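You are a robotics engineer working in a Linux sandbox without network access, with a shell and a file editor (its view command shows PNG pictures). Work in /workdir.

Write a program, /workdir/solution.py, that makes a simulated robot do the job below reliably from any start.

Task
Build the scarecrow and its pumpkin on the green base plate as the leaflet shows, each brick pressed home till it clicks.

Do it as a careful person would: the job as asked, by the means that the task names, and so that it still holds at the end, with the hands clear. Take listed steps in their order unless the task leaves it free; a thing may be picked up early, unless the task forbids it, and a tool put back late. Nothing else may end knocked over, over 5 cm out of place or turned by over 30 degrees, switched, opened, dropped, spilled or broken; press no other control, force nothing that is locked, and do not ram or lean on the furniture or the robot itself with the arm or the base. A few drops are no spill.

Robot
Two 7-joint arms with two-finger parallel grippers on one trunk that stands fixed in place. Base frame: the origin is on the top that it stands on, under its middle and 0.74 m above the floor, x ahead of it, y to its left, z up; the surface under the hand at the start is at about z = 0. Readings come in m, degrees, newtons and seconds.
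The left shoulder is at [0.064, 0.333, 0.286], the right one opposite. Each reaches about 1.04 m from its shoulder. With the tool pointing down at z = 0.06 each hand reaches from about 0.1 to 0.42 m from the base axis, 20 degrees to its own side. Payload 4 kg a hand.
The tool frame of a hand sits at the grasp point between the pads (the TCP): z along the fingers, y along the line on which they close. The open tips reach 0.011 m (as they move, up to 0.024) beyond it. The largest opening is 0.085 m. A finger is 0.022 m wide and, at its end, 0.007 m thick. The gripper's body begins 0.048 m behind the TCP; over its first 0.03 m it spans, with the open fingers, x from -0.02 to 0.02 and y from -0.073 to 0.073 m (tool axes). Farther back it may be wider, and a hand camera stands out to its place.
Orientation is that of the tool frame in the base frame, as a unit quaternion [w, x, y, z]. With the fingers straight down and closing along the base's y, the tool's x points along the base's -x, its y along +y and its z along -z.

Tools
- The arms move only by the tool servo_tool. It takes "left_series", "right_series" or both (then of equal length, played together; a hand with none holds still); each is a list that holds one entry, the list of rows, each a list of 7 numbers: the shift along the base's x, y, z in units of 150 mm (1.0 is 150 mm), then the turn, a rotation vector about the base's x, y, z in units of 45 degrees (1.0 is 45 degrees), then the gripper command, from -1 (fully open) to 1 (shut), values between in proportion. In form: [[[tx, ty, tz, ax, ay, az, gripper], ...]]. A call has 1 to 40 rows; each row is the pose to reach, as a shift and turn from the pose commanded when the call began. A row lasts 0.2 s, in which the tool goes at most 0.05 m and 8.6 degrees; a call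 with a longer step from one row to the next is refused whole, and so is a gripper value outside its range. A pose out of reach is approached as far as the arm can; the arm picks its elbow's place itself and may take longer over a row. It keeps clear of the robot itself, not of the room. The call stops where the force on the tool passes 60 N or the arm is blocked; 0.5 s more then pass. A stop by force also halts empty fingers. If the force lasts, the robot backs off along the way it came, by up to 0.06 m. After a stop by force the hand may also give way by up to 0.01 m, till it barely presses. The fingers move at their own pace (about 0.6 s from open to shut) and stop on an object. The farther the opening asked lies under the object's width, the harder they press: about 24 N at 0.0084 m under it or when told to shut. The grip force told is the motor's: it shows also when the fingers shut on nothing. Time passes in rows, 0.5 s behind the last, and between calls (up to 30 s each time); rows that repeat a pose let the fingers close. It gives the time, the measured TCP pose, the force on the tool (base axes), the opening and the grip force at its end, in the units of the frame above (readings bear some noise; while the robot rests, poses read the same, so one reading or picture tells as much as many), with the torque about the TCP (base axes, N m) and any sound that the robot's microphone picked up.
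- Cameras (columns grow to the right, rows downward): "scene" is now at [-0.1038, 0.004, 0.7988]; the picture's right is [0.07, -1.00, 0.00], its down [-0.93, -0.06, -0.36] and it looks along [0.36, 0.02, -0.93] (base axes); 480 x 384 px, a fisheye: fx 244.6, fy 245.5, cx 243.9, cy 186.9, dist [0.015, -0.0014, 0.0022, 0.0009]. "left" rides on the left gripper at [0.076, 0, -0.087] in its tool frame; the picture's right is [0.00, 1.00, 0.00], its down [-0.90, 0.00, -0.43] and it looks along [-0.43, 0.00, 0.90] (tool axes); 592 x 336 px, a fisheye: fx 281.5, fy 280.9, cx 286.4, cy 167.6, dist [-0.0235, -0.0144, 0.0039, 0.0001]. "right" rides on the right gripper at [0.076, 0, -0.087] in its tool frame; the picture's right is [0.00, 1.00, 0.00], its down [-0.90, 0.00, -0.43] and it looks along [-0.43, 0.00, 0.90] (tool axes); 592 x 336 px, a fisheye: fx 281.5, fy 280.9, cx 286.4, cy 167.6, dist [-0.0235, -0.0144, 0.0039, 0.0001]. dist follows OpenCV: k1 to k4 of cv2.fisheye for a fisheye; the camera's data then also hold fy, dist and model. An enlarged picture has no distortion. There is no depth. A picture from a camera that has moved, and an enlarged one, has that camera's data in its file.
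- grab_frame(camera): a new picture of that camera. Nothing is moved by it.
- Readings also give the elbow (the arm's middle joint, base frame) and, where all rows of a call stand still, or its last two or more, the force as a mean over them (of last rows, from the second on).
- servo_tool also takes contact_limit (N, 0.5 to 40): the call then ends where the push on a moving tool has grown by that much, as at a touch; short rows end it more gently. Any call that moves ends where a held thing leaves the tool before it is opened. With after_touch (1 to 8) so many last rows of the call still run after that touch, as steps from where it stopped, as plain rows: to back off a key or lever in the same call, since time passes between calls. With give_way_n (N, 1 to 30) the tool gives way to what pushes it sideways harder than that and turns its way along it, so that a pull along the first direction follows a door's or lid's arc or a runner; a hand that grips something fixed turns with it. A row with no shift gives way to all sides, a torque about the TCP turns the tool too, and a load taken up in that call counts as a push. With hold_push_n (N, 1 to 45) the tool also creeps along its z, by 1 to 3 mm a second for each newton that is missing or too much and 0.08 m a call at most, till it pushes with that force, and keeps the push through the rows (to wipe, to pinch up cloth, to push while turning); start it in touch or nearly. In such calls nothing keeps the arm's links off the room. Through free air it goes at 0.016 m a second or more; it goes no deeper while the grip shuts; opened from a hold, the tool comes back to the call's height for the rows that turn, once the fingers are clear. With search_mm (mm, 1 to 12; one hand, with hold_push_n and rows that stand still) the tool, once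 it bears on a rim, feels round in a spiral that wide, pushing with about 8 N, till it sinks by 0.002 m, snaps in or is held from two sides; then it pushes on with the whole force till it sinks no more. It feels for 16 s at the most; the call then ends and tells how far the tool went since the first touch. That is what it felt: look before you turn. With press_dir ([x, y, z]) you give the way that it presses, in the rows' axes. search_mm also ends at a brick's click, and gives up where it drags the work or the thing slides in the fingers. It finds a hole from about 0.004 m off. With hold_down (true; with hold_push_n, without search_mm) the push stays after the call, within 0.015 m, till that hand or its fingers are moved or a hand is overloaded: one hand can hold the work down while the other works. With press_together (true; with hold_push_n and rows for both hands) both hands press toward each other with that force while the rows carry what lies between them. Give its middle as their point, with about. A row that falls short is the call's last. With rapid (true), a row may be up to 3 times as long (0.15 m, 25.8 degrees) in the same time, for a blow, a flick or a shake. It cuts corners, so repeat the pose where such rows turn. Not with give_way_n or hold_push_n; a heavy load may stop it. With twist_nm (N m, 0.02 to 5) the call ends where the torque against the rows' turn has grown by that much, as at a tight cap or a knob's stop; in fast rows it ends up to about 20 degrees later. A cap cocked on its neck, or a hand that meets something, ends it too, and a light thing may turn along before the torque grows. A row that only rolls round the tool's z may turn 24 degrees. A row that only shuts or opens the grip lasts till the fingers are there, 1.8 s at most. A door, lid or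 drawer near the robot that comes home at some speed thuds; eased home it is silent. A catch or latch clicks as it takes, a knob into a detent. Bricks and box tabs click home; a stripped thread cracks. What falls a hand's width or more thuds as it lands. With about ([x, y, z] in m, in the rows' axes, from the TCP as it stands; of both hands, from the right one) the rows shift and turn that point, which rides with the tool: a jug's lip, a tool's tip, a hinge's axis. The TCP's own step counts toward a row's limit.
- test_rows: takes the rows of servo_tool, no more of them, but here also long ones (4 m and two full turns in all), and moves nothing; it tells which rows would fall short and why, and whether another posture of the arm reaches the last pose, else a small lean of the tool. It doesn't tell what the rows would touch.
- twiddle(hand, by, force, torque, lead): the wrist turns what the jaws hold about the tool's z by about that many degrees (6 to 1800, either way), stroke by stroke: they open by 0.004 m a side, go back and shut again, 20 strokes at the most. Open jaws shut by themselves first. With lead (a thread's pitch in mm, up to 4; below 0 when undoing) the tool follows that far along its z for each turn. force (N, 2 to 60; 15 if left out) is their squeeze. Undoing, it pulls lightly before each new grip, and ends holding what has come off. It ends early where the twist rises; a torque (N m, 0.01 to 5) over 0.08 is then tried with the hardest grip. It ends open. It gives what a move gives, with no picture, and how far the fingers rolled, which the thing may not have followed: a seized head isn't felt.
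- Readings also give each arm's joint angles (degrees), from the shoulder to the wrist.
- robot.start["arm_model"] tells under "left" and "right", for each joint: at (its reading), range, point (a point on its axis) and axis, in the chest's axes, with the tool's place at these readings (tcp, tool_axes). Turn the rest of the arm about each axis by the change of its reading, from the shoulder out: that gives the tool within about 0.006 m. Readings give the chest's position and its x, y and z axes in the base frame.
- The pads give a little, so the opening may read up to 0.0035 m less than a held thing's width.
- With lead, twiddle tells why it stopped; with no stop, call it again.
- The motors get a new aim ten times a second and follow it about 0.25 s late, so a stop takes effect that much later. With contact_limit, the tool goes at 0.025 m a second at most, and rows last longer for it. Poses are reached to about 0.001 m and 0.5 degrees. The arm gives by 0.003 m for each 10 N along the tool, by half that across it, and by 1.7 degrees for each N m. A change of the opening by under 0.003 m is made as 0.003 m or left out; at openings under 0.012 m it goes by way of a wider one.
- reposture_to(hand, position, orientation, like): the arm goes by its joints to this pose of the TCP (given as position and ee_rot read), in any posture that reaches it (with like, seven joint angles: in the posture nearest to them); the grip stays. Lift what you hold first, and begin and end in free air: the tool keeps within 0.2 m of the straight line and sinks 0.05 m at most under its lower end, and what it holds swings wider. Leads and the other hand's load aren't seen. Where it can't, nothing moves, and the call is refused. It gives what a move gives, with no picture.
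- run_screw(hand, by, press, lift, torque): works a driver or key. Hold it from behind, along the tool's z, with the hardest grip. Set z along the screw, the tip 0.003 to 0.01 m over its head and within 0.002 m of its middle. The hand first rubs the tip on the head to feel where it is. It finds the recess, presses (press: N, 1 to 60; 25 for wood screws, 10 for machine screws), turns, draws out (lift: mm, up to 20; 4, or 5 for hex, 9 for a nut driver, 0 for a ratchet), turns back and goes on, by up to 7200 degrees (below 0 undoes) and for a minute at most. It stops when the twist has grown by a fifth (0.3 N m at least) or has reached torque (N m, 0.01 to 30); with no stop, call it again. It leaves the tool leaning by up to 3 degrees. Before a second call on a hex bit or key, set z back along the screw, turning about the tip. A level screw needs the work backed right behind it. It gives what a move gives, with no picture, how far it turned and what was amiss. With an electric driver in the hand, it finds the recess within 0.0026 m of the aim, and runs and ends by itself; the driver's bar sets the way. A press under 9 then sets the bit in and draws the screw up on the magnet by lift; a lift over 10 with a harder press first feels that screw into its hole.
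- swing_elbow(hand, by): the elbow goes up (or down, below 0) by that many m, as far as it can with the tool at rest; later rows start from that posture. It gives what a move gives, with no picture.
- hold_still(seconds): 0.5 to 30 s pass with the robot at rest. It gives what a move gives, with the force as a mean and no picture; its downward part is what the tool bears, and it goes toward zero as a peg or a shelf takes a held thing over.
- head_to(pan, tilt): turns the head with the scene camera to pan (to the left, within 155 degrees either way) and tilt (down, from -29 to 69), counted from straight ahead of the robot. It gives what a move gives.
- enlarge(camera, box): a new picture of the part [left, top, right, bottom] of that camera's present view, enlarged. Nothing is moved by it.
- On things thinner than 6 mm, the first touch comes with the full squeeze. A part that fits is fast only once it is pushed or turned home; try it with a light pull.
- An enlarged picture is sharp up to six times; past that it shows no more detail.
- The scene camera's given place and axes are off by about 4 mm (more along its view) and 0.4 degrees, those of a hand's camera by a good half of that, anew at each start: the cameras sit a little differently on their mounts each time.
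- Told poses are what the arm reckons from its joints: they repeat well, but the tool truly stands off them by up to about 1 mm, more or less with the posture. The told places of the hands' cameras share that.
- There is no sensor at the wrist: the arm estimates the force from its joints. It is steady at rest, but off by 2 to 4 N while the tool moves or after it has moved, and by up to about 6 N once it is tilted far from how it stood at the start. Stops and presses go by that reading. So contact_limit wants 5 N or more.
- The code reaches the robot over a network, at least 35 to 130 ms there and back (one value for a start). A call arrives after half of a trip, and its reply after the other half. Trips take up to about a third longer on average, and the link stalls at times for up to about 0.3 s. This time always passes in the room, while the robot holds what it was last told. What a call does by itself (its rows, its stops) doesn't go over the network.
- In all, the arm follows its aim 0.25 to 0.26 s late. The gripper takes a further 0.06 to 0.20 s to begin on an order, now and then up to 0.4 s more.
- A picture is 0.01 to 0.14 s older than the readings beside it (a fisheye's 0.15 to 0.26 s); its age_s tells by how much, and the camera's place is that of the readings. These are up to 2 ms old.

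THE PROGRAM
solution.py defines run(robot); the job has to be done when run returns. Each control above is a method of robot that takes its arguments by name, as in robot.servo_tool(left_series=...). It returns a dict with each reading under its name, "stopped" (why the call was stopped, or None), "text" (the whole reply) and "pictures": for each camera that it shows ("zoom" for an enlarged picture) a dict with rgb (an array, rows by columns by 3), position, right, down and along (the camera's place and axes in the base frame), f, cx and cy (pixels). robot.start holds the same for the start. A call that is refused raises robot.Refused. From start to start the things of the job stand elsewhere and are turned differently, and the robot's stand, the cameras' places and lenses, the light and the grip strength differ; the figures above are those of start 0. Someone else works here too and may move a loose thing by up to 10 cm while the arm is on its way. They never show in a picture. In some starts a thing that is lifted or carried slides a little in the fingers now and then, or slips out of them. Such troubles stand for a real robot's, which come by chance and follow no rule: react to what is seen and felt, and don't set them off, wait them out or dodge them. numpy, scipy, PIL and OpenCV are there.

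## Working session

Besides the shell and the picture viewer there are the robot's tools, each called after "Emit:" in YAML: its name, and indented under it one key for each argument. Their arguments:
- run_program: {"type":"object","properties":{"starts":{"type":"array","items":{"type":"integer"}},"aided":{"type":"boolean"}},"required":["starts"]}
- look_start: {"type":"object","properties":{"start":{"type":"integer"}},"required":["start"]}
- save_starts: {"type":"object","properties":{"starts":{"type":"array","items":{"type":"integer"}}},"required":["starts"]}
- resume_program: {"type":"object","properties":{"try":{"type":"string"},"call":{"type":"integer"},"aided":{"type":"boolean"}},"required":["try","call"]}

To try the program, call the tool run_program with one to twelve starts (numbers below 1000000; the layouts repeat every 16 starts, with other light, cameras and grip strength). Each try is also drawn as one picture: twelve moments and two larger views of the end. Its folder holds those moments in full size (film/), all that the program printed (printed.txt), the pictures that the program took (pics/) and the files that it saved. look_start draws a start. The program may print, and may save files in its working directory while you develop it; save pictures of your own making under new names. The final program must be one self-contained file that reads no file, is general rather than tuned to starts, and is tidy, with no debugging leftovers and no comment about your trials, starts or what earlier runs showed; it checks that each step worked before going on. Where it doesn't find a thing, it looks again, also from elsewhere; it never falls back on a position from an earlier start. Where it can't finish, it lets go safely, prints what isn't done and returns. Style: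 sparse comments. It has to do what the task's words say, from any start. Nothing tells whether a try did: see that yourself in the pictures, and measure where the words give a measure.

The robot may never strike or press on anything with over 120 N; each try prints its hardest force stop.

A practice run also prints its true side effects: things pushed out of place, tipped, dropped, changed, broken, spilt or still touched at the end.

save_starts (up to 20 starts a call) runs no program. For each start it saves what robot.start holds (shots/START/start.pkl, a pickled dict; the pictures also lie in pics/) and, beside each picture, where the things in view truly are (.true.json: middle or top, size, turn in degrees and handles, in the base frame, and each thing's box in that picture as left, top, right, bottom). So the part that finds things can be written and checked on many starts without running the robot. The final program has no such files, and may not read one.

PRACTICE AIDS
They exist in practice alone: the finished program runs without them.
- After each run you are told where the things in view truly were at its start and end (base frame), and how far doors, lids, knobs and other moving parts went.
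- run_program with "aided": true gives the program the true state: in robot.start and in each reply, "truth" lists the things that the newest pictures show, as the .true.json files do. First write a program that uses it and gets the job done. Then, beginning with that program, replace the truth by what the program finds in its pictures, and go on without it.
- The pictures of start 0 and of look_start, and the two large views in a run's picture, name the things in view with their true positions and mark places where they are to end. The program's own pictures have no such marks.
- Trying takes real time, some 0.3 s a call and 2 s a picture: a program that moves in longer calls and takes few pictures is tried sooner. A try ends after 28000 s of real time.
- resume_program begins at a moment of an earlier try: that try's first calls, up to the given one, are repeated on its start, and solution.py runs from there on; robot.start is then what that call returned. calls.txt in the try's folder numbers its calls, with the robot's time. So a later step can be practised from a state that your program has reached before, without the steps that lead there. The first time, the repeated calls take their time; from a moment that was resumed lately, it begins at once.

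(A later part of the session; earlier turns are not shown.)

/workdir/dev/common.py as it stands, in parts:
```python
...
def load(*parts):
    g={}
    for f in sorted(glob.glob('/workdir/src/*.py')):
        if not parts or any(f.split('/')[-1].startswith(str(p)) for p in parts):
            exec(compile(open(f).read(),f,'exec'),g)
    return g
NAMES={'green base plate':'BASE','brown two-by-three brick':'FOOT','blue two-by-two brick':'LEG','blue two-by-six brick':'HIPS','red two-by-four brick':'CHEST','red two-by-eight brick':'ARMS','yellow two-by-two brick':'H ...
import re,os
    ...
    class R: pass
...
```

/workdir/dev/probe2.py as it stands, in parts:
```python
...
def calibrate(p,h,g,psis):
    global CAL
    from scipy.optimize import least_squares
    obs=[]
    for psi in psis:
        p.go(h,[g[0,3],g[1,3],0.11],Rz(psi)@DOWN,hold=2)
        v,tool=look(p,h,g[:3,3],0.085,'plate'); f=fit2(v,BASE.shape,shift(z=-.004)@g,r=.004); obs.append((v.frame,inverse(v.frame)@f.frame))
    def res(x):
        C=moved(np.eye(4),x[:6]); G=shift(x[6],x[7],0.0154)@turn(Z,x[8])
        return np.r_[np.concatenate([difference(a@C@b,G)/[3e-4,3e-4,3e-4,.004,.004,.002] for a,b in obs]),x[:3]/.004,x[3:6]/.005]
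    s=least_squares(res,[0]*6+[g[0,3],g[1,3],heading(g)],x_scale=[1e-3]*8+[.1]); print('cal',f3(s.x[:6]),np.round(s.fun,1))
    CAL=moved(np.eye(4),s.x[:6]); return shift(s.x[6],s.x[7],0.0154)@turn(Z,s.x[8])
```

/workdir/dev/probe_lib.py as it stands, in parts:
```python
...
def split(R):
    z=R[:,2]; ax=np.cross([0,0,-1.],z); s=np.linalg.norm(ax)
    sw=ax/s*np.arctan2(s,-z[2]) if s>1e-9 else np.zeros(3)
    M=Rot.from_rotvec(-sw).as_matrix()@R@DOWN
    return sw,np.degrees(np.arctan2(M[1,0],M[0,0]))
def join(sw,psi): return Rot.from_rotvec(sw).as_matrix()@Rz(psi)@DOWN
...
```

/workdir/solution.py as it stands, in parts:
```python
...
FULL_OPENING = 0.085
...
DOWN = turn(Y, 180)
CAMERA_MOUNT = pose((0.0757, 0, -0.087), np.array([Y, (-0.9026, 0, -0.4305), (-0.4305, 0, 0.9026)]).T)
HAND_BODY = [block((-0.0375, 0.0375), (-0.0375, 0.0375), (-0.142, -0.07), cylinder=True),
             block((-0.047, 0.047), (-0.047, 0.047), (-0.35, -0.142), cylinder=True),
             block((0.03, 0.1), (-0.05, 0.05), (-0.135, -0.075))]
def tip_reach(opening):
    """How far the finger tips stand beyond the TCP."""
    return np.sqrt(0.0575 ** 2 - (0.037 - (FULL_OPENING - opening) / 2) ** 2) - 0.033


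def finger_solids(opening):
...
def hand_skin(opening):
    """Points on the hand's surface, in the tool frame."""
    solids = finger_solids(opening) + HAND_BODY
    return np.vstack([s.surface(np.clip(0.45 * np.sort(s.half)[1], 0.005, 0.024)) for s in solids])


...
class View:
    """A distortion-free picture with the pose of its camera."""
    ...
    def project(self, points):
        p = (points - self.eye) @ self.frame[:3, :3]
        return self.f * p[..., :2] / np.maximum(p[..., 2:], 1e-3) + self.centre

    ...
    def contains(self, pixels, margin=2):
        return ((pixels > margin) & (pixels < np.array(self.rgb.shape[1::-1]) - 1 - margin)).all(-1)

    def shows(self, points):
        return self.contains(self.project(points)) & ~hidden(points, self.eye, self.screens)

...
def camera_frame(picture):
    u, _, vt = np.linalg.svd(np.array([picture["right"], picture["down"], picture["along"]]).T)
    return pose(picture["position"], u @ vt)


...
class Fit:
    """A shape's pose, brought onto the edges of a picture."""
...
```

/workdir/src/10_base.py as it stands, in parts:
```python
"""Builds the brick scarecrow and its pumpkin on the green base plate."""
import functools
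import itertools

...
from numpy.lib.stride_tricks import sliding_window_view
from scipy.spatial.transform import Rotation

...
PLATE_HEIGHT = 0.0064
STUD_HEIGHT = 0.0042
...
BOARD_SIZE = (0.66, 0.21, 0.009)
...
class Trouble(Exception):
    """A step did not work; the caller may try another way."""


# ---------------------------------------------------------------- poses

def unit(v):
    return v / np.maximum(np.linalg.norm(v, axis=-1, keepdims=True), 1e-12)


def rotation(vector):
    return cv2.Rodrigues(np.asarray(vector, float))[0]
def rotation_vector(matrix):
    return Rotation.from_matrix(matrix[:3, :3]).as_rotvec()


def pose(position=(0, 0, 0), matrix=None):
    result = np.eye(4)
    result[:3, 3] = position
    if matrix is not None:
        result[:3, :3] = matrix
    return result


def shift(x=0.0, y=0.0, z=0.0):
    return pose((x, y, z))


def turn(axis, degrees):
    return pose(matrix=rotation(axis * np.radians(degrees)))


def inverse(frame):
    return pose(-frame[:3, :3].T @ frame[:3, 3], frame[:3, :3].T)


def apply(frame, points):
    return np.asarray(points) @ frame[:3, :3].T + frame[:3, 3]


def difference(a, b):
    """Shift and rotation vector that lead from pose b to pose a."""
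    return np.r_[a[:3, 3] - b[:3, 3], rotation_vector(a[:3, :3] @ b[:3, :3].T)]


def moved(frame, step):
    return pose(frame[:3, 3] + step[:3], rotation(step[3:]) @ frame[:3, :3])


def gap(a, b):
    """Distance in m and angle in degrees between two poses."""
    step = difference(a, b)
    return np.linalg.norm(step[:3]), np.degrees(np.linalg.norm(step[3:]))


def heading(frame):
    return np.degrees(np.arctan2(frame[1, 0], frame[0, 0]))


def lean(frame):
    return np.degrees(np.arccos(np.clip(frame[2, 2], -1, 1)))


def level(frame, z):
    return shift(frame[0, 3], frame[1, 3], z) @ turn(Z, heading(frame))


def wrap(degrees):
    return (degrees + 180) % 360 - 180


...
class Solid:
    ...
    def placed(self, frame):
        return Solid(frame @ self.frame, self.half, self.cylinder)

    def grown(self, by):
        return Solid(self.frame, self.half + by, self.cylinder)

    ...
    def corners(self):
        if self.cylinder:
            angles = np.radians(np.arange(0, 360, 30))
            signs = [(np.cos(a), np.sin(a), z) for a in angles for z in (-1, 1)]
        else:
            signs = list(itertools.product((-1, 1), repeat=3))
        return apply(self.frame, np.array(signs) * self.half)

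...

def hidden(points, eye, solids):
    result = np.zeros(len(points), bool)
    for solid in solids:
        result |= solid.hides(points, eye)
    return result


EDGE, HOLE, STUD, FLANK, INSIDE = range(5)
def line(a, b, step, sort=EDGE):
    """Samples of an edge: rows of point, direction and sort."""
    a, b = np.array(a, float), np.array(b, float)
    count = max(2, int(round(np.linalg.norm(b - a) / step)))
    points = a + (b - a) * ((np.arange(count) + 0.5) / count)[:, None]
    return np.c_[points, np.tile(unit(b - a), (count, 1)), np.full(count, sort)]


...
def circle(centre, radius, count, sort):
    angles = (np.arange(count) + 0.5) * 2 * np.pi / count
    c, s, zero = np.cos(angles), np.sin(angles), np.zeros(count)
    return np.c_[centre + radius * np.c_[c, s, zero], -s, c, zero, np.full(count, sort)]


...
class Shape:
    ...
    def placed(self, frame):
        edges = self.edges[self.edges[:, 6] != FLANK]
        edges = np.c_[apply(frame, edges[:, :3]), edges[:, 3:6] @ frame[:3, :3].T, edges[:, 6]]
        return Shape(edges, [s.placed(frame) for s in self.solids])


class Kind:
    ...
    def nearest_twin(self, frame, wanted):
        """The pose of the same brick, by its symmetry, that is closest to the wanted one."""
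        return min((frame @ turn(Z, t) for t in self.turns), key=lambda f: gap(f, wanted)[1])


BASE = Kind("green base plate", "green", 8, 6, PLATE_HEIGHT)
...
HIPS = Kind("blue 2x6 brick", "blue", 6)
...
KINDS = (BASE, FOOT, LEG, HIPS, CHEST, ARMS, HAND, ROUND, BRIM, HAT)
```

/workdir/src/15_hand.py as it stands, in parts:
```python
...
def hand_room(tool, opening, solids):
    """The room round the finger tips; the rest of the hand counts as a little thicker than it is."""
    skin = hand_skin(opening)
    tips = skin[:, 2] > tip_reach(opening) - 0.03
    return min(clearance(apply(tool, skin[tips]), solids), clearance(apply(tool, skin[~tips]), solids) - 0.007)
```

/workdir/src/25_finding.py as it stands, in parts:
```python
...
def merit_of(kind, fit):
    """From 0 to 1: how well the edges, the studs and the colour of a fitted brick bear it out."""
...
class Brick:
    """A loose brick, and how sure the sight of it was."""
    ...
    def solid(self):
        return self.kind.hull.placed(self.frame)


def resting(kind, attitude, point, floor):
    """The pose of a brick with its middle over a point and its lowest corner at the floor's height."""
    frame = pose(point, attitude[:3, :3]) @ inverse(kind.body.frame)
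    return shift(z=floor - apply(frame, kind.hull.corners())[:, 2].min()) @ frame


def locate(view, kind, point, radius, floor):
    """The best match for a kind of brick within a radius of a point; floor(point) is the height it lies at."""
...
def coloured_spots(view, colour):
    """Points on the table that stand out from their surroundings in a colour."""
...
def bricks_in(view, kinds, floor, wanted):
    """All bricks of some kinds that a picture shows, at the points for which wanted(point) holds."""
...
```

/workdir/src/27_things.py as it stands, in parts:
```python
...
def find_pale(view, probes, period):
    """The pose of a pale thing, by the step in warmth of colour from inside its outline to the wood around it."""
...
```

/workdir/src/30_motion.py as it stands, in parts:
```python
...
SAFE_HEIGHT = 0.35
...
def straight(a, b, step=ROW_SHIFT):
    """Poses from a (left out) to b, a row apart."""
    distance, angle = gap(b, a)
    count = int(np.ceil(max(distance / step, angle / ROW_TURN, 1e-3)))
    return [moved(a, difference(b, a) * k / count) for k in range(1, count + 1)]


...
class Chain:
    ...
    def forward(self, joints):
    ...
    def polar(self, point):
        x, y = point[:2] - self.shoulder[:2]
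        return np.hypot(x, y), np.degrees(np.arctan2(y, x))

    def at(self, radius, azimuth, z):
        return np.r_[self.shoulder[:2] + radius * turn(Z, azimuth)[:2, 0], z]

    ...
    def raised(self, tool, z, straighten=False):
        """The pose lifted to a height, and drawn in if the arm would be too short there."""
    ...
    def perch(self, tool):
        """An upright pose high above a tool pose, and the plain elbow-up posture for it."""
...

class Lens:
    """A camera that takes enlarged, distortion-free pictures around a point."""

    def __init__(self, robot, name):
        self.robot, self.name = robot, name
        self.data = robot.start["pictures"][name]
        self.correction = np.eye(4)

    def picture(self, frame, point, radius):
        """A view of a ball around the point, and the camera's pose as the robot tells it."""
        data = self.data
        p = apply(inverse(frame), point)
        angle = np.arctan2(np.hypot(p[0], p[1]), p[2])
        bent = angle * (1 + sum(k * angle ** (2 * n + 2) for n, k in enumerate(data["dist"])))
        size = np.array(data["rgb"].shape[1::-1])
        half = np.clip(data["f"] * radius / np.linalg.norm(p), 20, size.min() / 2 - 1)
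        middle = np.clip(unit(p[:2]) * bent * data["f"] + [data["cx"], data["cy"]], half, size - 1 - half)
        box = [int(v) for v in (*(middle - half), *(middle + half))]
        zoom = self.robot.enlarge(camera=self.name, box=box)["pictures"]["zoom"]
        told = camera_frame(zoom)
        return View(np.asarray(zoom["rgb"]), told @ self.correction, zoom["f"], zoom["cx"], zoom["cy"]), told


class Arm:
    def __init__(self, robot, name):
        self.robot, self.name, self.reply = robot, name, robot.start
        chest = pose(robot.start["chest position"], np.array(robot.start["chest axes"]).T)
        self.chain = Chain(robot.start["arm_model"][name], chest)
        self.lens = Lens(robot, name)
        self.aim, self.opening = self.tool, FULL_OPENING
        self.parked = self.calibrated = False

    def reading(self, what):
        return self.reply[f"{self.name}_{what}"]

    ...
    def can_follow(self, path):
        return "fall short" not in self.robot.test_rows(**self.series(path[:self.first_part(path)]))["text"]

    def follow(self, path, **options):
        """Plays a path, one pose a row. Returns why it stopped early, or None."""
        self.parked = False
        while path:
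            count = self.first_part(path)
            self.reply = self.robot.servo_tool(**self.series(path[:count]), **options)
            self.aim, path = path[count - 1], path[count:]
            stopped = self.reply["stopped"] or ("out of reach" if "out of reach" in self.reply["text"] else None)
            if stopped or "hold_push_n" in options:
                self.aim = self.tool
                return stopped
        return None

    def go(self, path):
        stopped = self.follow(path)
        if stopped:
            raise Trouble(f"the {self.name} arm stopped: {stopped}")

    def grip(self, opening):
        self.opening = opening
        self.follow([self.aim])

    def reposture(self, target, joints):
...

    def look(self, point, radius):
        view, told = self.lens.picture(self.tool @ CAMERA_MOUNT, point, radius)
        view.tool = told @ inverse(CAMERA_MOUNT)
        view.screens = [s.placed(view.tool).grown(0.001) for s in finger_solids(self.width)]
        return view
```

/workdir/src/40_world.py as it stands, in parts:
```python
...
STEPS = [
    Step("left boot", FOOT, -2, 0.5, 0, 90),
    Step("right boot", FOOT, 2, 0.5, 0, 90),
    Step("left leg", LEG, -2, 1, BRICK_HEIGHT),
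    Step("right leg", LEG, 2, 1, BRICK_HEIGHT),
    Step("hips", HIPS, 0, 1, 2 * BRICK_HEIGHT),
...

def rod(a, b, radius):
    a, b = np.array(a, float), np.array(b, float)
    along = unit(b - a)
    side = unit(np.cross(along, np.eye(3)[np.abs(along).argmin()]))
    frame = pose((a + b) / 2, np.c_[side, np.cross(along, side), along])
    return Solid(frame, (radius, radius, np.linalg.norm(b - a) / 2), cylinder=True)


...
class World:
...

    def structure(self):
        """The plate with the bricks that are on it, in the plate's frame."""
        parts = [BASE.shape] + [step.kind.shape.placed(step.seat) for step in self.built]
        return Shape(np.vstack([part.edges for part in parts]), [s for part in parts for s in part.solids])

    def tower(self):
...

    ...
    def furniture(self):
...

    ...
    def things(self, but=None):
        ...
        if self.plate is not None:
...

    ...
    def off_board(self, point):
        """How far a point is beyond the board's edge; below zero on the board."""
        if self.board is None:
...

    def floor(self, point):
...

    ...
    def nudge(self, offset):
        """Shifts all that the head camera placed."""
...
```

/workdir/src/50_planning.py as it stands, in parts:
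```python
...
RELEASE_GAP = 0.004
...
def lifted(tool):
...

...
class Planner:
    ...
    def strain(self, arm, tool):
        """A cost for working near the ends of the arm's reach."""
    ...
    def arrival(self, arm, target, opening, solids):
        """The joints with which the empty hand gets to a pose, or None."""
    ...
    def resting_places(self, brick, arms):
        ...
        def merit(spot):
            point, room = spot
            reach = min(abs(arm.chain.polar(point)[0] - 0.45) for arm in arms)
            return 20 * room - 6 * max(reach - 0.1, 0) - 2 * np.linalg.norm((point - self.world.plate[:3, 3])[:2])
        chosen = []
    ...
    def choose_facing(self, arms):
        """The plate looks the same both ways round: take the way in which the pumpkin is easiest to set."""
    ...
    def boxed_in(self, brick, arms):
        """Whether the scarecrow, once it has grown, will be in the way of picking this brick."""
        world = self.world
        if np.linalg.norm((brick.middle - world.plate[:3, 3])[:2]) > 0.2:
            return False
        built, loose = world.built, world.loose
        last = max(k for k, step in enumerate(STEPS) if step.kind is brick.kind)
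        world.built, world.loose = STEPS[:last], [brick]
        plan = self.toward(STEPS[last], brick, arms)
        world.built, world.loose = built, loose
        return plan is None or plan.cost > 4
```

```bash
cd /workdir && python3 - <<'EOF'
f='/workdir/src/30_motion.py'; s=open(f).read()
a=s.index('class Lens:'); b=s.index('class Arm:')
s=s[:a]+'''class Lens:
    """A camera that takes enlarged, distortion-free pictures."""

    def __init__(self, robot, name):
        self.robot, self.name = robot, name
        self.data = robot.start["pictures"][name]
        self.correction, self.white = np.eye(4), None

    def picture(self, frame, points):
        """A view that takes in the points, and the camera's pose as the robot tells it."""
        data = self.data
        p = apply(inverse(frame), points)
        angle = np.minimum(np.arctan2(np.hypot(p[:, 0], p[:, 1]), p[:, 2]), 1.3)
        bent = angle * (1 + sum(k * angle ** (2 * n + 2) for n, k in enumerate(data["dist"])))
        pixels = unit(p[:, :2]) * bent[:, None] * data["f"] + [data["cx"], data["cy"]]
        size = np.array(data["rgb"].shape[1::-1])
        half = np.clip(np.ptp(pixels, axis=0).max() / 2, 30, size.min() / 2 - 1)
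        middle = np.clip((pixels.min(0) + pixels.max(0)) / 2, half, size - 1 - half)
        box = [int(v) for v in (*(middle - half), *(middle + half))]
        zoom = self.robot.enlarge(camera=self.name, box=box)["pictures"]["zoom"]
        told = camera_frame(zoom)
        view = View(np.asarray(zoom["rgb"]), told @ self.correction, zoom["f"], zoom["cx"], zoom["cy"])
        view.white = self.white
        return view, told


'''+s[b:]
s=s.replace('''    def look(self, point, radius):
        view, told = self.lens.picture(self.tool @ CAMERA_MOUNT, point, radius)
''','''    def body(self):
        """Rough solids for the links and the hand."""
        _, points, _ = self.chain.forward(self.joints)
        links = [rod(points[a], points[b], radius) for a, b, radius in ((1, 3, 0.055), (3, 5, 0.05))]
        return links + [solid.placed(self.tool) for solid in HAND_BODY + finger_solids(self.width)]

    def look(self, points):
        view, told = self.lens.picture(self.tool @ CAMERA_MOUNT, points)
''')
s=s.replace('''            self.aim, path = path[count - 1], path[count:]
''','''            self.aim, path = path[count - 1], path[count:]
            self.clicks += sum(line.count("click") for line in self.reply["text"].splitlines() if "heard" in line)
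            note_reply(self, options)  #D
''')
s=s.replace("        self.parked = self.calibrated = False\n","        self.parked = self.calibrated = False\n        self.clicks = 0\n")
open(f,'w').write(s)

f='/workdir/src/40_world.py'; s=open(f).read()
a=s.index('def rod('); b=s.index('MAST = ')
rod=s[a:b]; s=s[:a].rstrip()+'\n'+s[b:]; open(f,'w').write(s)
f='/workdir/src/10_base.py'; s=open(f).read()
s=s.replace('def hidden(',rod+'''def disc(point, radius):
    """Points round a point on the table."""
    return circle(np.array(point, float), radius, 12, EDGE)[:, :3]


def hidden(''')
s=s.replace('''def heading(frame):''','''def apart(a, b):
    """The level distance between two points."""
    return np.linalg.norm((a - b)[..., :2], axis=-1)


def heading(frame):''')
open(f,'w').write(s)

f='/workdir/src/50_planning.py'; s=open(f).read()
s=s.replace("np.linalg.norm((brick.middle - world.plate[:3, 3])[:2]) > 0.2","apart(brick.middle, world.plate[:3, 3]) > 0.2")
s=s.replace("np.linalg.norm((point - self.world.plate[:3, 3])[:2])","apart(point, self.world.plate[:3, 3])")
s=s.replace("return plan is None or plan.cost > 4","return plan is None or plan.cost > 2.4")
s+='''
    def viewpoints(self, arm, point, distance, lowest, unlike=None):
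        """Tool poses from which the hand's camera sees a point, the easiest first."""
        solids = self.world.solids()
        walls = self.world.trunk + self.world.furniture()
        options = []
        for yaw, tilt in itertools.product(range(0, 360, 30), (0, -20, 20, -40, 35)):
            attitude = turn(Z, yaw) @ DOWN @ turn(Y, tilt)
            tool = pose(point - apply(attitude @ CAMERA_MOUNT, distance * Z)) @ attitude
            roll = wrap(yaw + 180 - arm.chain.polar(tool[:3, 3])[1])
            if tool[2, 3] > lowest and (unlike is None or gap(tool, unlike)[1] > 110):
                options.append((self.strain(arm, tool) + 0.03 * abs(tilt) + 0.006 * abs(abs(roll) - 60), tool))
        for cost, tool in sorted(options, key=lambda option: option[0]):
            eye = apply(tool, CAMERA_MOUNT[:3, 3])
            if np.isfinite(cost) and hand_room(tool, FULL_OPENING, solids) > 0.015 \\
                    and hidden(disc(point, 0.03), eye, walls).mean() < 0.3 \\
                    and self.arrival(arm, tool, FULL_OPENING, solids) is not None:
                yield tool
'''
open(f,'w').write(s)
EOF
cat > src/60_crew.py <<'EOF'


# ---------------------------------------------------------------- getting about and looking round

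PARKING_AZIMUTH = 110


def fit_twice(view, shape, guess, reach=0.003):
    slack = (0.006, 0.006, 0.006, 5, 5, 5)
    return Fit(view, shape, Fit(view, shape, guess, slack, reach).frame, slack, 0.0008)


def agreement(fit):
    return min(fit.support[EDGE], fit.support[HOLE])


class Crew:
    """The two arms and the three cameras, and what they know of the table."""

    def __init__(self, robot):
        self.robot = robot
        self.arms = [Arm(robot, "left"), Arm(robot, "right")]
        self.head, self.head_frame = Lens(robot, "scene"), None
        self.world = World([arm.chain.shoulder for arm in self.arms])
        self.planner = Planner(self.world)

    def move(self, arm, target, skin=None):
        skin = hand_skin(arm.opening) if skin is None else skin
        routes = arm.chain.routes(arm.joints, arm.aim, target, skin, self.world.solids())
        for path, _ in itertools.islice(routes, 5):
            if arm.can_follow(path):
                return arm.go(path + path[-1:])
        raise NoWay(f"no way for the {arm.name} arm")

    def rise(self, arm):
        if arm.aim[2, 3] < SAFE_HEIGHT - 0.005:
            target = arm.chain.raised(arm.aim, SAFE_HEIGHT, straighten=True)
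            try:
                self.move(arm, target)
            except NoWay:
                back = arm.aim @ shift(z=-0.05)
                arm.follow(straight(arm.aim, back) + straight(back, target))

    def park(self, arm):
        if not arm.parked:
            self.rise(arm)
            azimuth = PARKING_AZIMUTH * np.sign(arm.chain.shoulder[1])
            arm.reposture(*arm.chain.perch(pose(arm.chain.at(0.38, azimuth, 0)) @ turn(Z, azimuth - 180) @ DOWN))
            arm.parked = True

    def bring(self, arm, target):
        """Takes an empty hand to a pose, with the other arm out of the way."""
        for other in self.arms:
            if other is not arm:
                self.park(other)
        if gap(arm.aim, target)[0] < 0.05 and gap(arm.aim, target)[1] < 20:
            with contextlib.suppress(NoWay):
                return self.move(arm, target)
        self.rise(arm)
        arm.reposture(*arm.chain.perch(target))
        try:
            self.move(arm, target)
        except NoWay:
            self.planner.barred.append((arm, target))
            raise

    def bring_to_view(self, arm, point, distance, lowest=0.08, unlike=None):
        arm.opening = FULL_OPENING
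        for tool in itertools.islice(self.planner.viewpoints(arm, point, distance, lowest, unlike), 4):
            with contextlib.suppress(NoWay):
                self.bring(arm, tool)
                return
        raise NoWay(f"the {arm.name} hand finds no place to look from")

    def learn_white(self, lens, view):
        world = self.world
        points = apply(world.board, np.mgrid[-0.31:0.31:0.01, -0.09:0.09:0.01, BOARD_SIZE[2]:1].reshape(3, -1).T)
        points = points[view.shows(points) & ~hidden(points, view.eye, [s.grown(0.008) for s in world.things()])]
        if len(points) > 20:
            colours = view.colours(points)
            lens.white = view.white = np.median(colours[colours.sum(1) >= np.percentile(colours.sum(1), 40)], 0)

    def fit_structure(self, view, guess, radius):
        """The plate with what is built on it, near a guess or else within a radius of it; None if not seen."""
        shape = self.world.structure()
        fits = [fit_twice(view, shape, guess)]
        for height in (0, -0.006, 0.006):
            if max(map(agreement, fits)) > 0.55:
                break
            plate = locate(view, BASE, guess[:3, 3], radius, lambda point: BOARD_SIZE[2] + height)
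            if plate:
                frame = BASE.nearest_twin(plate.frame, guess)
                fits += [fit_twice(view, shape, frame @ turn(Z, t)) for t in ((0, 180) if self.world.built else (0,))]
        best = max(fits, key=agreement)
        if len(fits) > 1 or agreement(best) < .6: note("structure", len(fits), best.support[:2], best.shown)  #D
        return best if agreement(best) > 0.4 else None

    def look_at_structure(self, arm, unlike=None):
        """Looks at the plate from above with an empty hand."""
        world = self.world
        height = world.top() - world.plate[2, 3]
        self.bring_to_view(arm, world.plate[:3, 3] + 0.6 * height * Z, 0.2 + 0.45 * height, world.top() + 0.045, unlike)
        view = arm.look(np.vstack([s.grown(0.012).corners() for s in [BASE.hull.placed(world.plate)] + world.tower()]))
        if arm.lens.white is None:
            view.white = self.head.white
            self.learn_white(arm.lens, view)
        fit = self.fit_structure(view, world.plate, 0.04)
        if fit is None:
            raise Missing("the plate is not where it was")
        return fit

    def calibrate(self, arm):
        """Finds how a hand's camera sits on its mount, from two looks at the plate."""
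        world = self.world
        first = self.look_at_structure(arm)
        second = self.look_at_structure(arm, unlike=arm.aim)
        seen = [(fit.view.frame, inverse(fit.view.frame) @ fit.frame) for fit in (first, second)]
        flat = world.off_board(apply(first.frame, BASE.body.corners())).max() < 0.03

        def plate_at(x):
            return shift(*x[6:8], BOARD_SIZE[2] + PLATE_HEIGHT + x[8]) @ turn(Z, x[9])

        def errors(x):
            weights = np.array([4e-4, 4e-4, 4e-4, 0.004, 0.004, 0.003]) * (1 if flat else [1, 1, 1, 20, 20, 1])
            misses = [difference(camera @ moved(np.eye(4), x[:6]) @ plate, plate_at(x)) / weights for camera, plate in seen]
            return np.r_[np.ravel(misses), x[:3] / [0.003, 0.003, 0.005], x[3:6] / 0.005, x[8] / (1e-4 if flat else 0.003)]

        start = np.r_[np.zeros(6), first.frame[:2, 3], 0, heading(first.frame)]
        result = least_squares(errors, start, x_scale=[1e-3] * 9 + [0.1])
        note("calibration", arm.name, result.x[:3] * 1e3, np.degrees(result.x[3:6]), "worst", np.abs(result.fun).max(), first.support[:2], second.support[:2], arm.lens.white)  #D
        if np.abs(result.fun).max() > 6:
            world.plate = level(second.frame, world.plate[2, 3])
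            raise Trouble("the two looks at the plate disagree")
        arm.lens.correction = moved(np.eye(4), result.x[:6])
        offset = (plate_at(result.x) - world.plate)[:3, 3] * [1, 1, 0]
        if not any(other.calibrated for other in self.arms) and np.linalg.norm(offset) < 0.02:
            world.nudge(offset)
            self.head.correction = inverse(self.head_frame) @ pose(offset) @ self.head_frame
        world.plate, arm.calibrated = plate_at(result.x), True

    def head_view(self, points):
        view = self.head.picture(self.head_frame, points)[0]
        view.screens = self.world.trunk + [solid for arm in self.arms for solid in arm.body()]
        return view

    def survey(self):
        """Parks the arms and goes over the whole table with the head camera."""
        world = self.world
        for arm in self.arms:
            self.park(arm)
        if self.head_frame is None:
            self.robot.head_to(pan=0, tilt=68.5)
            self.head_frame = camera_frame(self.robot.grab_frame(camera="scene")["pictures"]["scene"])
        wide = self.head_view(disc((0.3, 0, 0), 1.0))
        for name, probes, period in (("board", board_probes, 180), ("leaflet", leaflet_probes, 360), ("bin", bin_probes, 180)):
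            frame, score = find_pale(wide, probes, period)
            note(name, frame[:2, 3] * 1e3, heading(frame), score)  #D
            if score > 0.24:
                setattr(world, name, frame)
        if world.board is None:
            raise Missing("the board is not in sight")
        self.learn_white(self.head, wide)
        centres = np.array([(x, y, 0.0) for x in (0.2, 0.62) for y in (-0.57, -0.19, 0.19, 0.57)])
        tiles = [self.head_view(disc(centre, 0.27)) for centre in centres]
        for tile in tiles:
            tile.screens += [s.grown(0.006) for s in world.furniture()[:1] + world.furniture()[2:3]]
        self.find_plate(tiles)
        found = []
        for k, tile in enumerate(tiles):
            tile.screens += [s.grown(0.004) for s in world.tower()]
            found += bricks_in(tile, KINDS[1:], world.floor, lambda p: apart(centres, p).argmin() == k and self.in_reach(p))
        out_of_sight = [b for b in world.loose if hidden(b.solid.corners(), wide.eye, tiles[0].screens).mean() > 0.3]
        world.loose = []
        self.merge([self.levelled(brick) for brick in found] + out_of_sight)
        note_stock(world)  #D

    def in_reach(self, point):
        return point[0] > -0.08 and min(arm.chain.polar(point)[0] for arm in self.arms) < 0.92

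    def find_plate(self, tiles):
        world, seen = self.world, []
        for tile in tiles:
            for point in coloured_spots(tile, "green")[:1]:
                if self.in_reach(point) and tile.contains(tile.project(disc(point, 0.04))).all():
                    plate = locate(tile, BASE, point, BASE.radius, lambda p: BOARD_SIZE[2])
                    if plate:
                        seen.append((plate.merit, plate.frame, tile))
        if not seen:
            raise Missing("the plate is not in sight")
        _, frame, tile = max(seen, key=lambda entry: entry[0])
        frame = level(frame, BOARD_SIZE[2] + PLATE_HEIGHT)
        if world.plate is not None:
            frame = BASE.nearest_twin(frame, world.plate)
            if world.built and gap(frame, world.plate)[1] > 10:
                frame = max(frame, frame @ turn(Z, 180), key=lambda f: Fit(tile, world.structure(), f, [0.003] * 3 + [2] * 3).support[EDGE])
        if world.plate is None or gap(frame, world.plate)[0] > 0.008 or gap(frame, world.plate)[1] > 3:
            world.plate = frame

    def levelled(self, brick):
        """From afar, tilts are trusted only at the board's edge."""
        edge = self.world.off_board(brick.solid.corners())
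        if lean(brick.frame) < 45 and (edge.min() > 0.003 or edge.max() < 0):
            attitude = turn(Z, heading(brick.frame))
            brick.frame = resting(brick.kind, attitude, brick.middle, self.world.floor(brick.middle))
        return brick

    def merge(self, bricks):
        """Adds bricks to those known; of two in one place the one that was seen better stays."""
        kept = []
        for brick in sorted(bricks + self.world.loose, key=lambda b: -b.merit):
            if all(min(brick.solid.distance(b.middle), b.solid.distance(brick.middle)) > 0.004 for b in kept):
                kept.append(brick)
        self.world.loose = kept

    def take_stock(self, arm, point, radius):
        """Takes a picture with a hand's camera and brings the bricks within a radius of a point up to date."""
        world = self.world
        view = arm.look(np.vstack([disc(point + z * Z, radius) for z in (-0.01, 0.02)]))
        view.screens += world.trunk + [s.grown(0.002) for s in world.tower() + world.furniture()]
        found = bricks_in(view, KINDS[1:], world.floor, lambda p: apart(p, point) < radius)
        found = [brick for brick in found if brick.merit > 0.45]
        for brick in found:
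            if view.shows(brick.solid.corners()).mean() > 0.7:
                brick.merit += 1
        world.loose = [b for b in world.loose if not view.shows(b.solid.grown(0.005).corners()).all()
                       or apart(b.middle, point) > radius - 0.015]
        for brick in world.loose:
            brick.merit = min(brick.merit, 0.99)
        self.merge(found)
        return found

    def blind_spots(self):
        """Points on the table that the head camera cannot see, nearest to the board first."""
        world = self.world
        grid = np.mgrid[0.02:0.95:0.02, -0.8:0.8:0.02, 0.012:1].reshape(3, -1).T
        solids = world.trunk + world.furniture() + world.tower()
        screens = solids + [s for arm in self.arms if arm.parked for s in arm.body()]
        free = np.min([s.distance(grid) for s in solids], 0) > 0.015
        points = grid[free & hidden(grid, self.head_frame[:3, 3], screens) & (world.off_board(grid) < 0.2)]
        return points[np.argsort(world.off_board(points))]

    def search(self, kind):
        """Looks with the hands' cameras, first where the head camera cannot see, until a brick of a kind shows."""
        world = self.world
        for arm in self.arms:
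            self.park(arm)
        everywhere = np.mgrid[0.1:0.95:0.05, -0.8:0.8:0.05, 0.012:1].reshape(3, -1).T
        everywhere = everywhere[np.argsort(world.off_board(everywhere))]
        points = np.vstack([self.blind_spots(), everywhere[world.off_board(everywhere) < 0.2]])
        while len(points) and not any(brick.kind is kind for brick in world.loose):
            near = points[apart(points, points[0]) < 0.12]
            point = near[:60].mean(0)
            points = points[apart(points, point) > 0.09][1:]
            for arm in sorted(self.arms, key=lambda a: abs(a.chain.polar(point)[0] - 0.4) - 0.1 * a.calibrated):
                with contextlib.suppress(NoWay):
                    self.ready(arm)
                    self.bring_to_view(arm, point, 0.3)
                    found = self.take_stock(arm, point, 0.15)
                    note("search", point * 1e3, [b.kind.name for b in found])  #D
                    break

    def ready(self, arm):
        if not arm.calibrated:
            self.calibrate(arm)
EOF
cat > src/70_job.py <<'EOF'


# ---------------------------------------------------------------- building

PRESS_FORCE = 21


class Load:
    """A brick in a hand; held is its pose in the tool's frame."""

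    def __init__(self, arm, kind, grasp):
        self.arm, self.kind, self.grasp, self.held = arm, kind, grasp, inverse(grasp.tool)

    def check(self):
        if abs(self.arm.width - self.grasp.width) > 0.005:
            raise Missing(f"the {self.kind.name} is not between the fingers")

    def skin(self):
        return np.vstack([hand_skin(self.grasp.width), apply(self.held, self.kind.skin)])


class Job(Crew):
    def pick(self, plan, replan):
        """Looks at a brick from close by, and takes it. Returns the plan as it then stands, and the load."""
        arm, kind = plan.arm, plan.brick.kind
        for _ in range(4):
            arm.opening = max(plan.grasp.opening, 0.06)
            self.bring(arm, plan.approach)
            point = plan.brick.middle
            found = [b for b in self.take_stock(arm, point, kind.radius + 0.035) if b.kind is kind and b in self.world.loose]
            if not found:
                self.world.loose = [b for b in self.world.loose if b is not plan.brick]
                raise Missing(f"the {kind.name} is not where it was")
            brick = min(found, key=lambda b: apart(b.middle, point))
            note("  seen", (brick.middle - point) * 1e3, "z", brick.solid.corners()[:, 2].min() * 1e3, "lean", lean(brick.frame), "merit", brick.merit)  #D
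            plan = replan(brick, [arm])
            if plan is None:
                raise Trouble(f"the {arm.name} hand cannot take the {kind.name}")
            note_plan(plan)  #D
            distance, angle = gap(plan.approach, arm.aim)
            if distance < 0.025 and angle < 15 and brick.merit > 1:
                break
        arm.opening = plan.grasp.opening
        near = plan.tool @ shift(z=-0.028)
        path = straight(arm.aim, plan.approach) + straight(plan.approach, near)
        if not arm.can_follow(path + [plan.tool]):
            self.planner.barred.append((arm, plan.tool))
            raise NoWay(f"the {arm.name} hand does not get to the {kind.name}")
        arm.go(path)
        if arm.follow(straight(near, plan.tool, 0.005), contact_limit=8) and gap(arm.tool, plan.tool)[0] > 0.002:
            arm.follow(straight(arm.aim, plan.approach))
            raise Trouble(f"the fingers met something at the {kind.name}")
        arm.grip(0)
        load = Load(arm, kind, plan.grasp)
        try:
            load.check()
        except Missing:
            arm.grip(plan.grasp.opening)
            arm.follow(straight(arm.aim, plan.approach))
            raise Trouble(f"the fingers missed the {kind.name}")
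        self.world.loose.remove(brick)
        arm.go(straight(arm.aim, lifted(plan.tool), 0.02))
        load.check()
        return plan, load

    def sight(self, load, seat):
        """One picture of the held brick over the structure. Returns the step that takes the brick to its seat."""
        world, arm, kind = self.world, load.arm, load.kind
        load.check()
        brick = kind.hull.placed(arm.tool @ load.held)
        below = kind.hull.placed(world.plate @ seat).grown(0.016)
        view = arm.look(np.vstack([brick.grown(0.006).corners(), below.corners(), disc(world.plate[:3, 3], 0.05)]))
        held = self.fit_held(view, load)
        view.screens = view.screens + [kind.hull.placed(held.frame).grown(0.0005)]
        structure = self.fit_structure(view, world.plate, 0.06)
        if structure is None:
            raise Missing("the plate is not where it was")
        note_sight(world, load, seat, view, held, structure)  #D
        world.plate, load.held = structure.frame, inverse(view.tool) @ held.frame
        return view.tool

    def fit_held(self, view, load):
        guess = view.tool @ load.held
        best = fit_twice(view, load.kind.shape, guess, 0.002)
        slides = itertools.product((0, -0.004, 0.004, -0.008, 0.008), (0, 0.004, -0.004, 0.008), (0, -8, 8, -18, 18))
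        for x, z, pitch in sorted(slides, key=lambda s: abs(s[0]) + abs(s[1]) + 0.0004 * abs(s[2]))[1:]:
            if merit_of(load.kind, best) > 0.6:
                break
            about = view.tool @ shift(z=0.015)
            fit = fit_twice(view, load.kind.shape, about @ shift(x, 0, z) @ turn(Y, pitch) @ inverse(about) @ guess, 0.002)
            best = max(best, fit, key=lambda f: merit_of(load.kind, f))
        return best

    def aim_at(self, load, seat, seen_tool, rise):
        """The pose to command so that the held brick comes to stand that much over its seat."""
        wanted = self.world.plate @ shift(z=rise) @ seat @ inverse(load.held)
        return moved(load.arm.aim, difference(wanted, seen_tool))

    def press(self, arm, force):
        return arm.follow([arm.aim] * 12, hold_push_n=force, press_dir=[0.0, 0.0, -1.0])

    def set_brick(self, load, goal):
        world, arm, kind = self.world, load.arm, load.kind
        seat = inverse(world.plate) @ goal.frame
        self.move(arm, self.planner.above(goal, kind, load.held), load.skin())
        tool = self.sight(load, seat)
        target = self.aim_at(load, seat, tool, 0.008)
        over = shift(z=arm.aim[2, 3] - target[2, 3]) @ target
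        near = shift(z=0.008) @ target
        arm.go(straight(arm.aim, over) + straight(over, near) + straight(near, target, 0.003) + [target])
        arm.clicks = 0
        for _ in range(5):
            tool = self.sight(load, seat)
            miss = inverse(world.plate @ seat) @ tool @ load.held
            if miss[2, 3] < 0.0025:
                break
            target = self.aim_at(load, seat, tool, STUD_HEIGHT + 0.001)
            over = shift(z=0.006) @ target
            arm.go([shift(z=0.003) @ arm.aim, over] + straight(over, target, 0.003))
            self.press(arm, PRESS_FORCE)
        arm.grip(load.grasp.width + 2 * RELEASE_GAP)
        top = self.planner.above(goal, kind, load.held)
        arm.go(straight(arm.aim, shift(z=top[2, 3] - arm.aim[2, 3]) @ arm.aim))
        note("  clicks", arm.clicks)  #D
        if arm.clicks < (2 if kind is HIPS else 1):
            self.press_from_above(arm, goal, load)
        world.built.append(goal.step)

    def press_from_above(self, arm, goal, load):
        world = self.world
        high = arm.aim
        arm.grip(0)
        for x in ((-0.032, 0.032) if load.kind is HIPS else (0,)):
            point = apply(world.plate @ goal.step.seat, [x, 0, STUD_HEIGHT + 0.008])
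            tool = pose(point, high[:3, :3]) @ shift(z=-tip_reach(0))
            arm.go(straight(arm.aim, shift(z=0.02) @ tool) + straight(shift(z=0.02) @ tool, tool))
            for force in (30, 44):
                self.press(arm, force)
            arm.go(straight(arm.aim, shift(z=0.02) @ tool))
        arm.go(straight(arm.aim, high))

    def put_down(self, load, goal):
        arm, kind = load.arm, load.kind
        above = self.planner.above(goal, kind, load.held)
        self.move(arm, above, load.skin())
        load.check()
        view = arm.look(kind.hull.placed(arm.tool @ load.held).grown(0.015).corners())
        load.held = inverse(view.tool) @ self.fit_held(view, load).frame
        tool = goal.frame @ inverse(load.held)
        near = shift(z=0.012) @ tool
        arm.go(straight(arm.aim, near))
        arm.follow(straight(near, shift(z=-0.001) @ tool, 0.003), contact_limit=6)
        arm.grip(load.grasp.width + 2 * RELEASE_GAP)
        self.world.loose.append(Brick(kind, goal.frame))
        arm.go(straight(arm.aim, lifted(arm.aim), 0.02))

    def carry_out(self, plan, replan):
        if not plan.arm.calibrated:
            return self.calibrate(plan.arm)
        plan, load = self.pick(plan, replan)
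        if plan.goal.step:
            self.set_brick(load, plan.goal)
        else:
            self.put_down(load, plan.goal)

    def advance(self, step):
        """Makes one move toward the next step of the leaflet."""
        world, planner = self.world, self.planner
        if not any(brick.kind is step.kind for brick in world.loose):
            self.search(step.kind)
        replan = functools.partial(planner.toward, step)
        plans = [plan for plan in (replan(brick, self.arms) for brick in world.loose if brick.kind is step.kind) if plan]
        if not plans:
            raise Trouble(f"no way to take a {step.kind.name}")
        plan = min(plans, key=lambda p: p.cost + (0 if p.goal.step else 3) - 4 * min(p.brick.merit, 0.6))
        note_plan(plan)  #D
        self.carry_out(plan, replan)

    def work(self):
        world = self.world
        self.survey()
        facing = self.planner.choose_facing(self.arms)
        note("facing", facing)  #D
        for step in STEPS:
            for _ in range(6):
                try:
                    self.advance(step)
                except Missing as trouble:
                    note("!!", trouble)  #D
                    self.survey()
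                except Trouble as trouble:
                    note("!", trouble)  #D
                if step in world.built:
                    break
            else:
                raise Trouble(f"the {step.name} could not be set")
        for arm in self.arms:
            self.park(arm)


def run(robot):
    robot = spy(robot)  #D
    Job(robot).work()
EOF
python3 - <<'EOF'
f='/workdir/src/10_base.py'; s=open(f).read()
s=s.replace('import functools\n','import contextlib\nimport functools\n').replace('from scipy.spatial','from scipy.optimize import least_squares\nfrom scipy.spatial')
s=s.replace('''the caller may try another way."""
''','''the caller may try another way."""


class NoWay(Trouble):
    """An arm cannot get somewhere; nothing has moved."""


class Missing(Trouble):
    """A thing is not where it was taken to be."""
''')
open(f,'w').write(s)
EOF
cat > dev/debug.py <<'EOF'


import time as _time
_S={'n':0,'t':0,'t0':_time.time()}
class spy:
    def __init__(s,r): s._r=r
    def __getattr__(s,k):
        v=getattr(s._r,k)
        if k in('start','Refused'): return v
        def f(**kw):
            _S['n']+=1; r=v(**kw); _S['t']=r.get('time',_S['t']); return r
        return f
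def _f(x):
    if isinstance(x,(float,np.floating)): return '%.2f'%x
    if isinstance(x,np.ndarray): return '['+' '.join(('%.2f' if abs(v)<10 else '%.0f')%v for v in x.ravel())+']'
    return str(x)
def note(*a): print('#%d %.0fs'%(_S['n'],_S['t']),*map(_f,a))
def note_reply(arm,options):
    extra=[l[:150] for l in arm.reply['text'].split('\n') if not l.startswith(('time','left_','right_','chest','head'))]
    if extra or 'hold_push_n' in options or arm.reply['stopped']: note('    >',options.get('hold_push_n',''),'F',np.array(arm.reading('wrist_force')),'z',arm.tool[2,3]*1e3,'w',arm.width*1e3,extra)
def note_plan(p): note('plan',p.arm.name,p.brick.kind.name,p.brick.middle*1e3,'->',p.goal.step.name if p.goal.step else p.goal.frame[:3,3]*1e3,'cost',p.cost,'tilt',180-lean(p.tool),'w',round(p.grasp.opening*1e3))
def note_stock(w):
    note('plate',w.plate[:3,3]*1e3,heading(w.plate))
    note(len(w.loose),'; '.join('%s %d,%d %.0f %.2f'%(b.kind.name.replace(' brick',''),*b.middle[:2]*1e3,lean(b.frame),b.merit) for b in w.loose))
def _d(a,b):
    m=inverse(b)@a; return np.r_[m[:3,3]*1e3,np.degrees(rotation_vector(m))]
def note_sight(w,load,seat,view,held,st):
    a=inverse(view.tool)@held.frame; b=shift(z=-load.kind.height)
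    d=difference(held.frame@b,st.frame@seat@b); R=view.tool[:3,:3]; x=unit(R[:,0]*[1,1,0]); M=np.array([x,np.cross(Z,x),Z])
    note('  sight miss',np.r_[M@d[:3]*1e3,np.degrees(M@d[3:])],'slid',np.round(np.array(gap(a,load.held))*[1e3,1],1),'plate',np.round(np.array(gap(st.frame,w.plate))*[1e3,1],1),'sup',held.support[:2],merit_of(load.kind,held),st.support[:2])
EOF
cat > dev/build.sh <<'EOF'
#!/bin/bash
# build.sh final -> solution.py without #D lines; build.sh [extra files] -> debug build
cd /workdir
if [ "$1" = final ]; then cat src/*.py | grep -v '#D$' > solution.py; else cat src/*.py dev/debug.py "$@" > solution.py; fi
python3 -m py_compile solution.py && rm -rf __pycache__ && wc -l solution.py
EOF
python3 - <<'EOF'
f='/workdir/dev/common.py'; s=open(f).read()
s=s.replace("    return g\n","    exec(open('/workdir/dev/debug.py').read(),g)\n    return g\n",1); open(f,'w').write(s)
EOF
dev/build.sh
```

```text
1787 solution.py
```

Emit:
run_program:
  starts: [4]

```text
start 4: the program crashed; ended at 479 s after 176 calls; force stops 0; side effects: none; picture: runs/010_start4/film.png
truly, at the start (base frame, m): green base plate middle [0.359, -0.19, 0.014], turned 11.0 degrees; brown two-by-three brick middle [0.256, -0.543, 0.021], turned -94.0 degrees; brown two-by-three brick middle [0.043, -0.445, 0.012], turned 169.0 degrees; blue two-by-two brick middle [0.444, -0.065, 0.017], turned 131.0 degrees; blue two-by-two brick middle [0.348, 0.125, 0.012], turned -117.0 degrees; blue two-by-six brick middle [0.439, 0.021, 0.019], turned -130.0 degrees; red two-by-four brick middle [0.359, -0.457, 0.021], turned -168.0 degrees; red two-by-eight brick middle [0.31, -0.048, 0.021], turned 90.0 degrees; yellow two-by-two brick middle [0.397, -0.289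, 0.021], turned -82.0 degrees; yellow two-by-two brick middle [0.206, 0.022, 0.017], turned 89.0 degrees; orange round brick middle [0.227, 0.105, 0.016], turned 117.0 degrees; black two-by-four building plate middle [0.308, -0.542, 0.014], turned 89.0 degrees; black two-by-two brick middle [0.187, -0.403, 0.012], turned -50.0 degrees; orange round brick middle [0.154, -0.079, 0.012], turned 175.0 degrees; scarecrow leaflet middle [0.612, -0.138, 0.133], turned -94.0 degrees; orange t-shirt middle [0.317, -0.742, 0.033], its own corners (two of the hem, then the upper outer ends) [[0.262, -0.773, 0.006], [0.273, -0.707, 0.006], [0.298, -0.658, 0.008], [0.344, -0.766, 0.005]], the middle of its top edge [0.317, -0.68, 0.031], 21% lying open
truly, at the end (base frame, m): green base plate middle [0.359, -0.19, 0.014], turned 11.0 degrees; brown two-by-three brick middle [0.256, -0.543, 0.021], turned -94.0 degrees; brown two-by-three brick middle [0.392, -0.192, 0.027], turned -78.0 degrees; blue two-by-two brick middle [0.444, -0.065, 0.017], turned 131.0 degrees; blue two-by-two brick middle [0.348, 0.125, 0.012], turned -117.0 degrees; blue two-by-six brick middle [0.439, 0.021, 0.019], turned -130.0 degrees; red two-by-four brick middle [0.359, -0.457, 0.021], turned -168.0 degrees; red two-by-eight brick middle [0.31, -0.048, 0.021], turned 90.0 degrees; yellow two-by-two brick middle [0.397, -0.289, 0.021], turned -82.0 degrees; yellow two-by-two brick middle [0.206, 0.022, 0.017], turned 89.0 degrees; orange round brick middle [0.227, 0.105, 0.016], turned 117.0 degrees; black two-by-four building plate middle [0.308, -0.542, 0.014], turned 89.0 degrees; black two-by-two brick middle [0.187, -0.403, 0.012], turned -50.0 degrees; orange round brick middle [0.154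, -0.079, 0.012], turned 175.0 degrees
 right boot cost 0.60 tilt 0.00 w 47
#147 423s     >  F [2.20 1.70 0.30] z 104.90 w 60.50 ["left joints allow a turn about the tool's z of: [150.0, -350.0]"]
#148 423s !! the brown 2x3 brick is not where it was
#150 426s     >  F [2.10 1.70 -0.20] z 350.20 w 60.50 ["left joints allow a turn about the tool's z of: [70.0, -270.0]"]
#152 431s board [324 -228] 90.10 0.29
#152 431s leaflet [584 -135] -94.00 0.30
#152 431s bin [303 -18] 91.30 0.40
#160 431s plate [358 -190 15] -168.56
#160 431s 17 blue 2x6 438,21 12 0.86; orange round 153,-77 0 0.81; blue 2x2 442,-65 16 0.78; red 2x8 309,-47 0 0.77; blue 2x2 347,125 1 0.75; orange round 227,105 19 0.74; black 2x4 plate 309,-545 0 0.74; yellow 2x2 206,22 21 0.71; red 2x4 359,-458 0 0.71; yellow 2x2 399,-291 0 0.68; yellow 2x2 -77,-84 0 0.53; yellow 2x2 -77,86 0 0.49; yellow 2x2 -77,-259 0 0.48; black 2x4 plate 884,-575 0 0.47; black 2x4 plate 891,-678 0 0.45; brown 2x3 29,557 0 0.37; black 2x2 388,-698 0 0.35
#160 431s plan left brown 2x3 brick [29 557 9.60] -> right boot cost 1.64 tilt 18.00 w 47
#163 465s     >  F [1.50 0.50 0.10] z 103.20 w 60.50 ["left joints allow a turn about the tool's z of: [150.0, -360.0]"]
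#164 465s !! the brown 2x3 brick is not where it was
#166 469s     >  F [2.10 1.30 0.20] z 350.20 w 60.50 ["left joints allow a turn about the tool's z of: [50.0, -300.0]"]
#168 476s board [324 -228] 90.10 0.29
#168 476s leaflet [584 -135] -94.00 0.30
#168 476s bin [303 -18] 91.30 0.40
#176 476s plate [358 -190 15] -168.56
#176 476s 18 blue 2x6 438,21 12 0.86; orange round 153,-77 0 0.81; blue 2x2 442,-65 16 0.78; red 2x8 309,-47 0 0.77; blue 2x2 347,125 1 0.76; orange round 227,105 19 0.74; black 2x4 plate 309,-545 0 0.74; yellow 2x2 206,22 21 0.71; red 2x4 359,-458 0 0.70; yellow 2x2 399,-291 0 0.68; yellow 2x2 -77,86 0 0.49; black 2x4 plate 884,-575 0 0.48; yellow 2x2 -77,-259 0 0.47; black 2x4 plate 892,-677 0 0.45; black 2x2 386,-693 0 0.37; brown 2x3 831,-542 0 0.37; brown 2x3 917,-575 0 0.37; yellow 2x2 -78,-380 0 0.36
Traceback (most recent call last):
  File "solution.py", line 1757, in run
    Job(robot).work()
    ~~~~~~~~~~~~~~~^^
  File "solution.py", line 1750, in work
    raise Trouble(f"the {step.name} could not be set")
<run_path>.Trouble: the right boot could not be set
```

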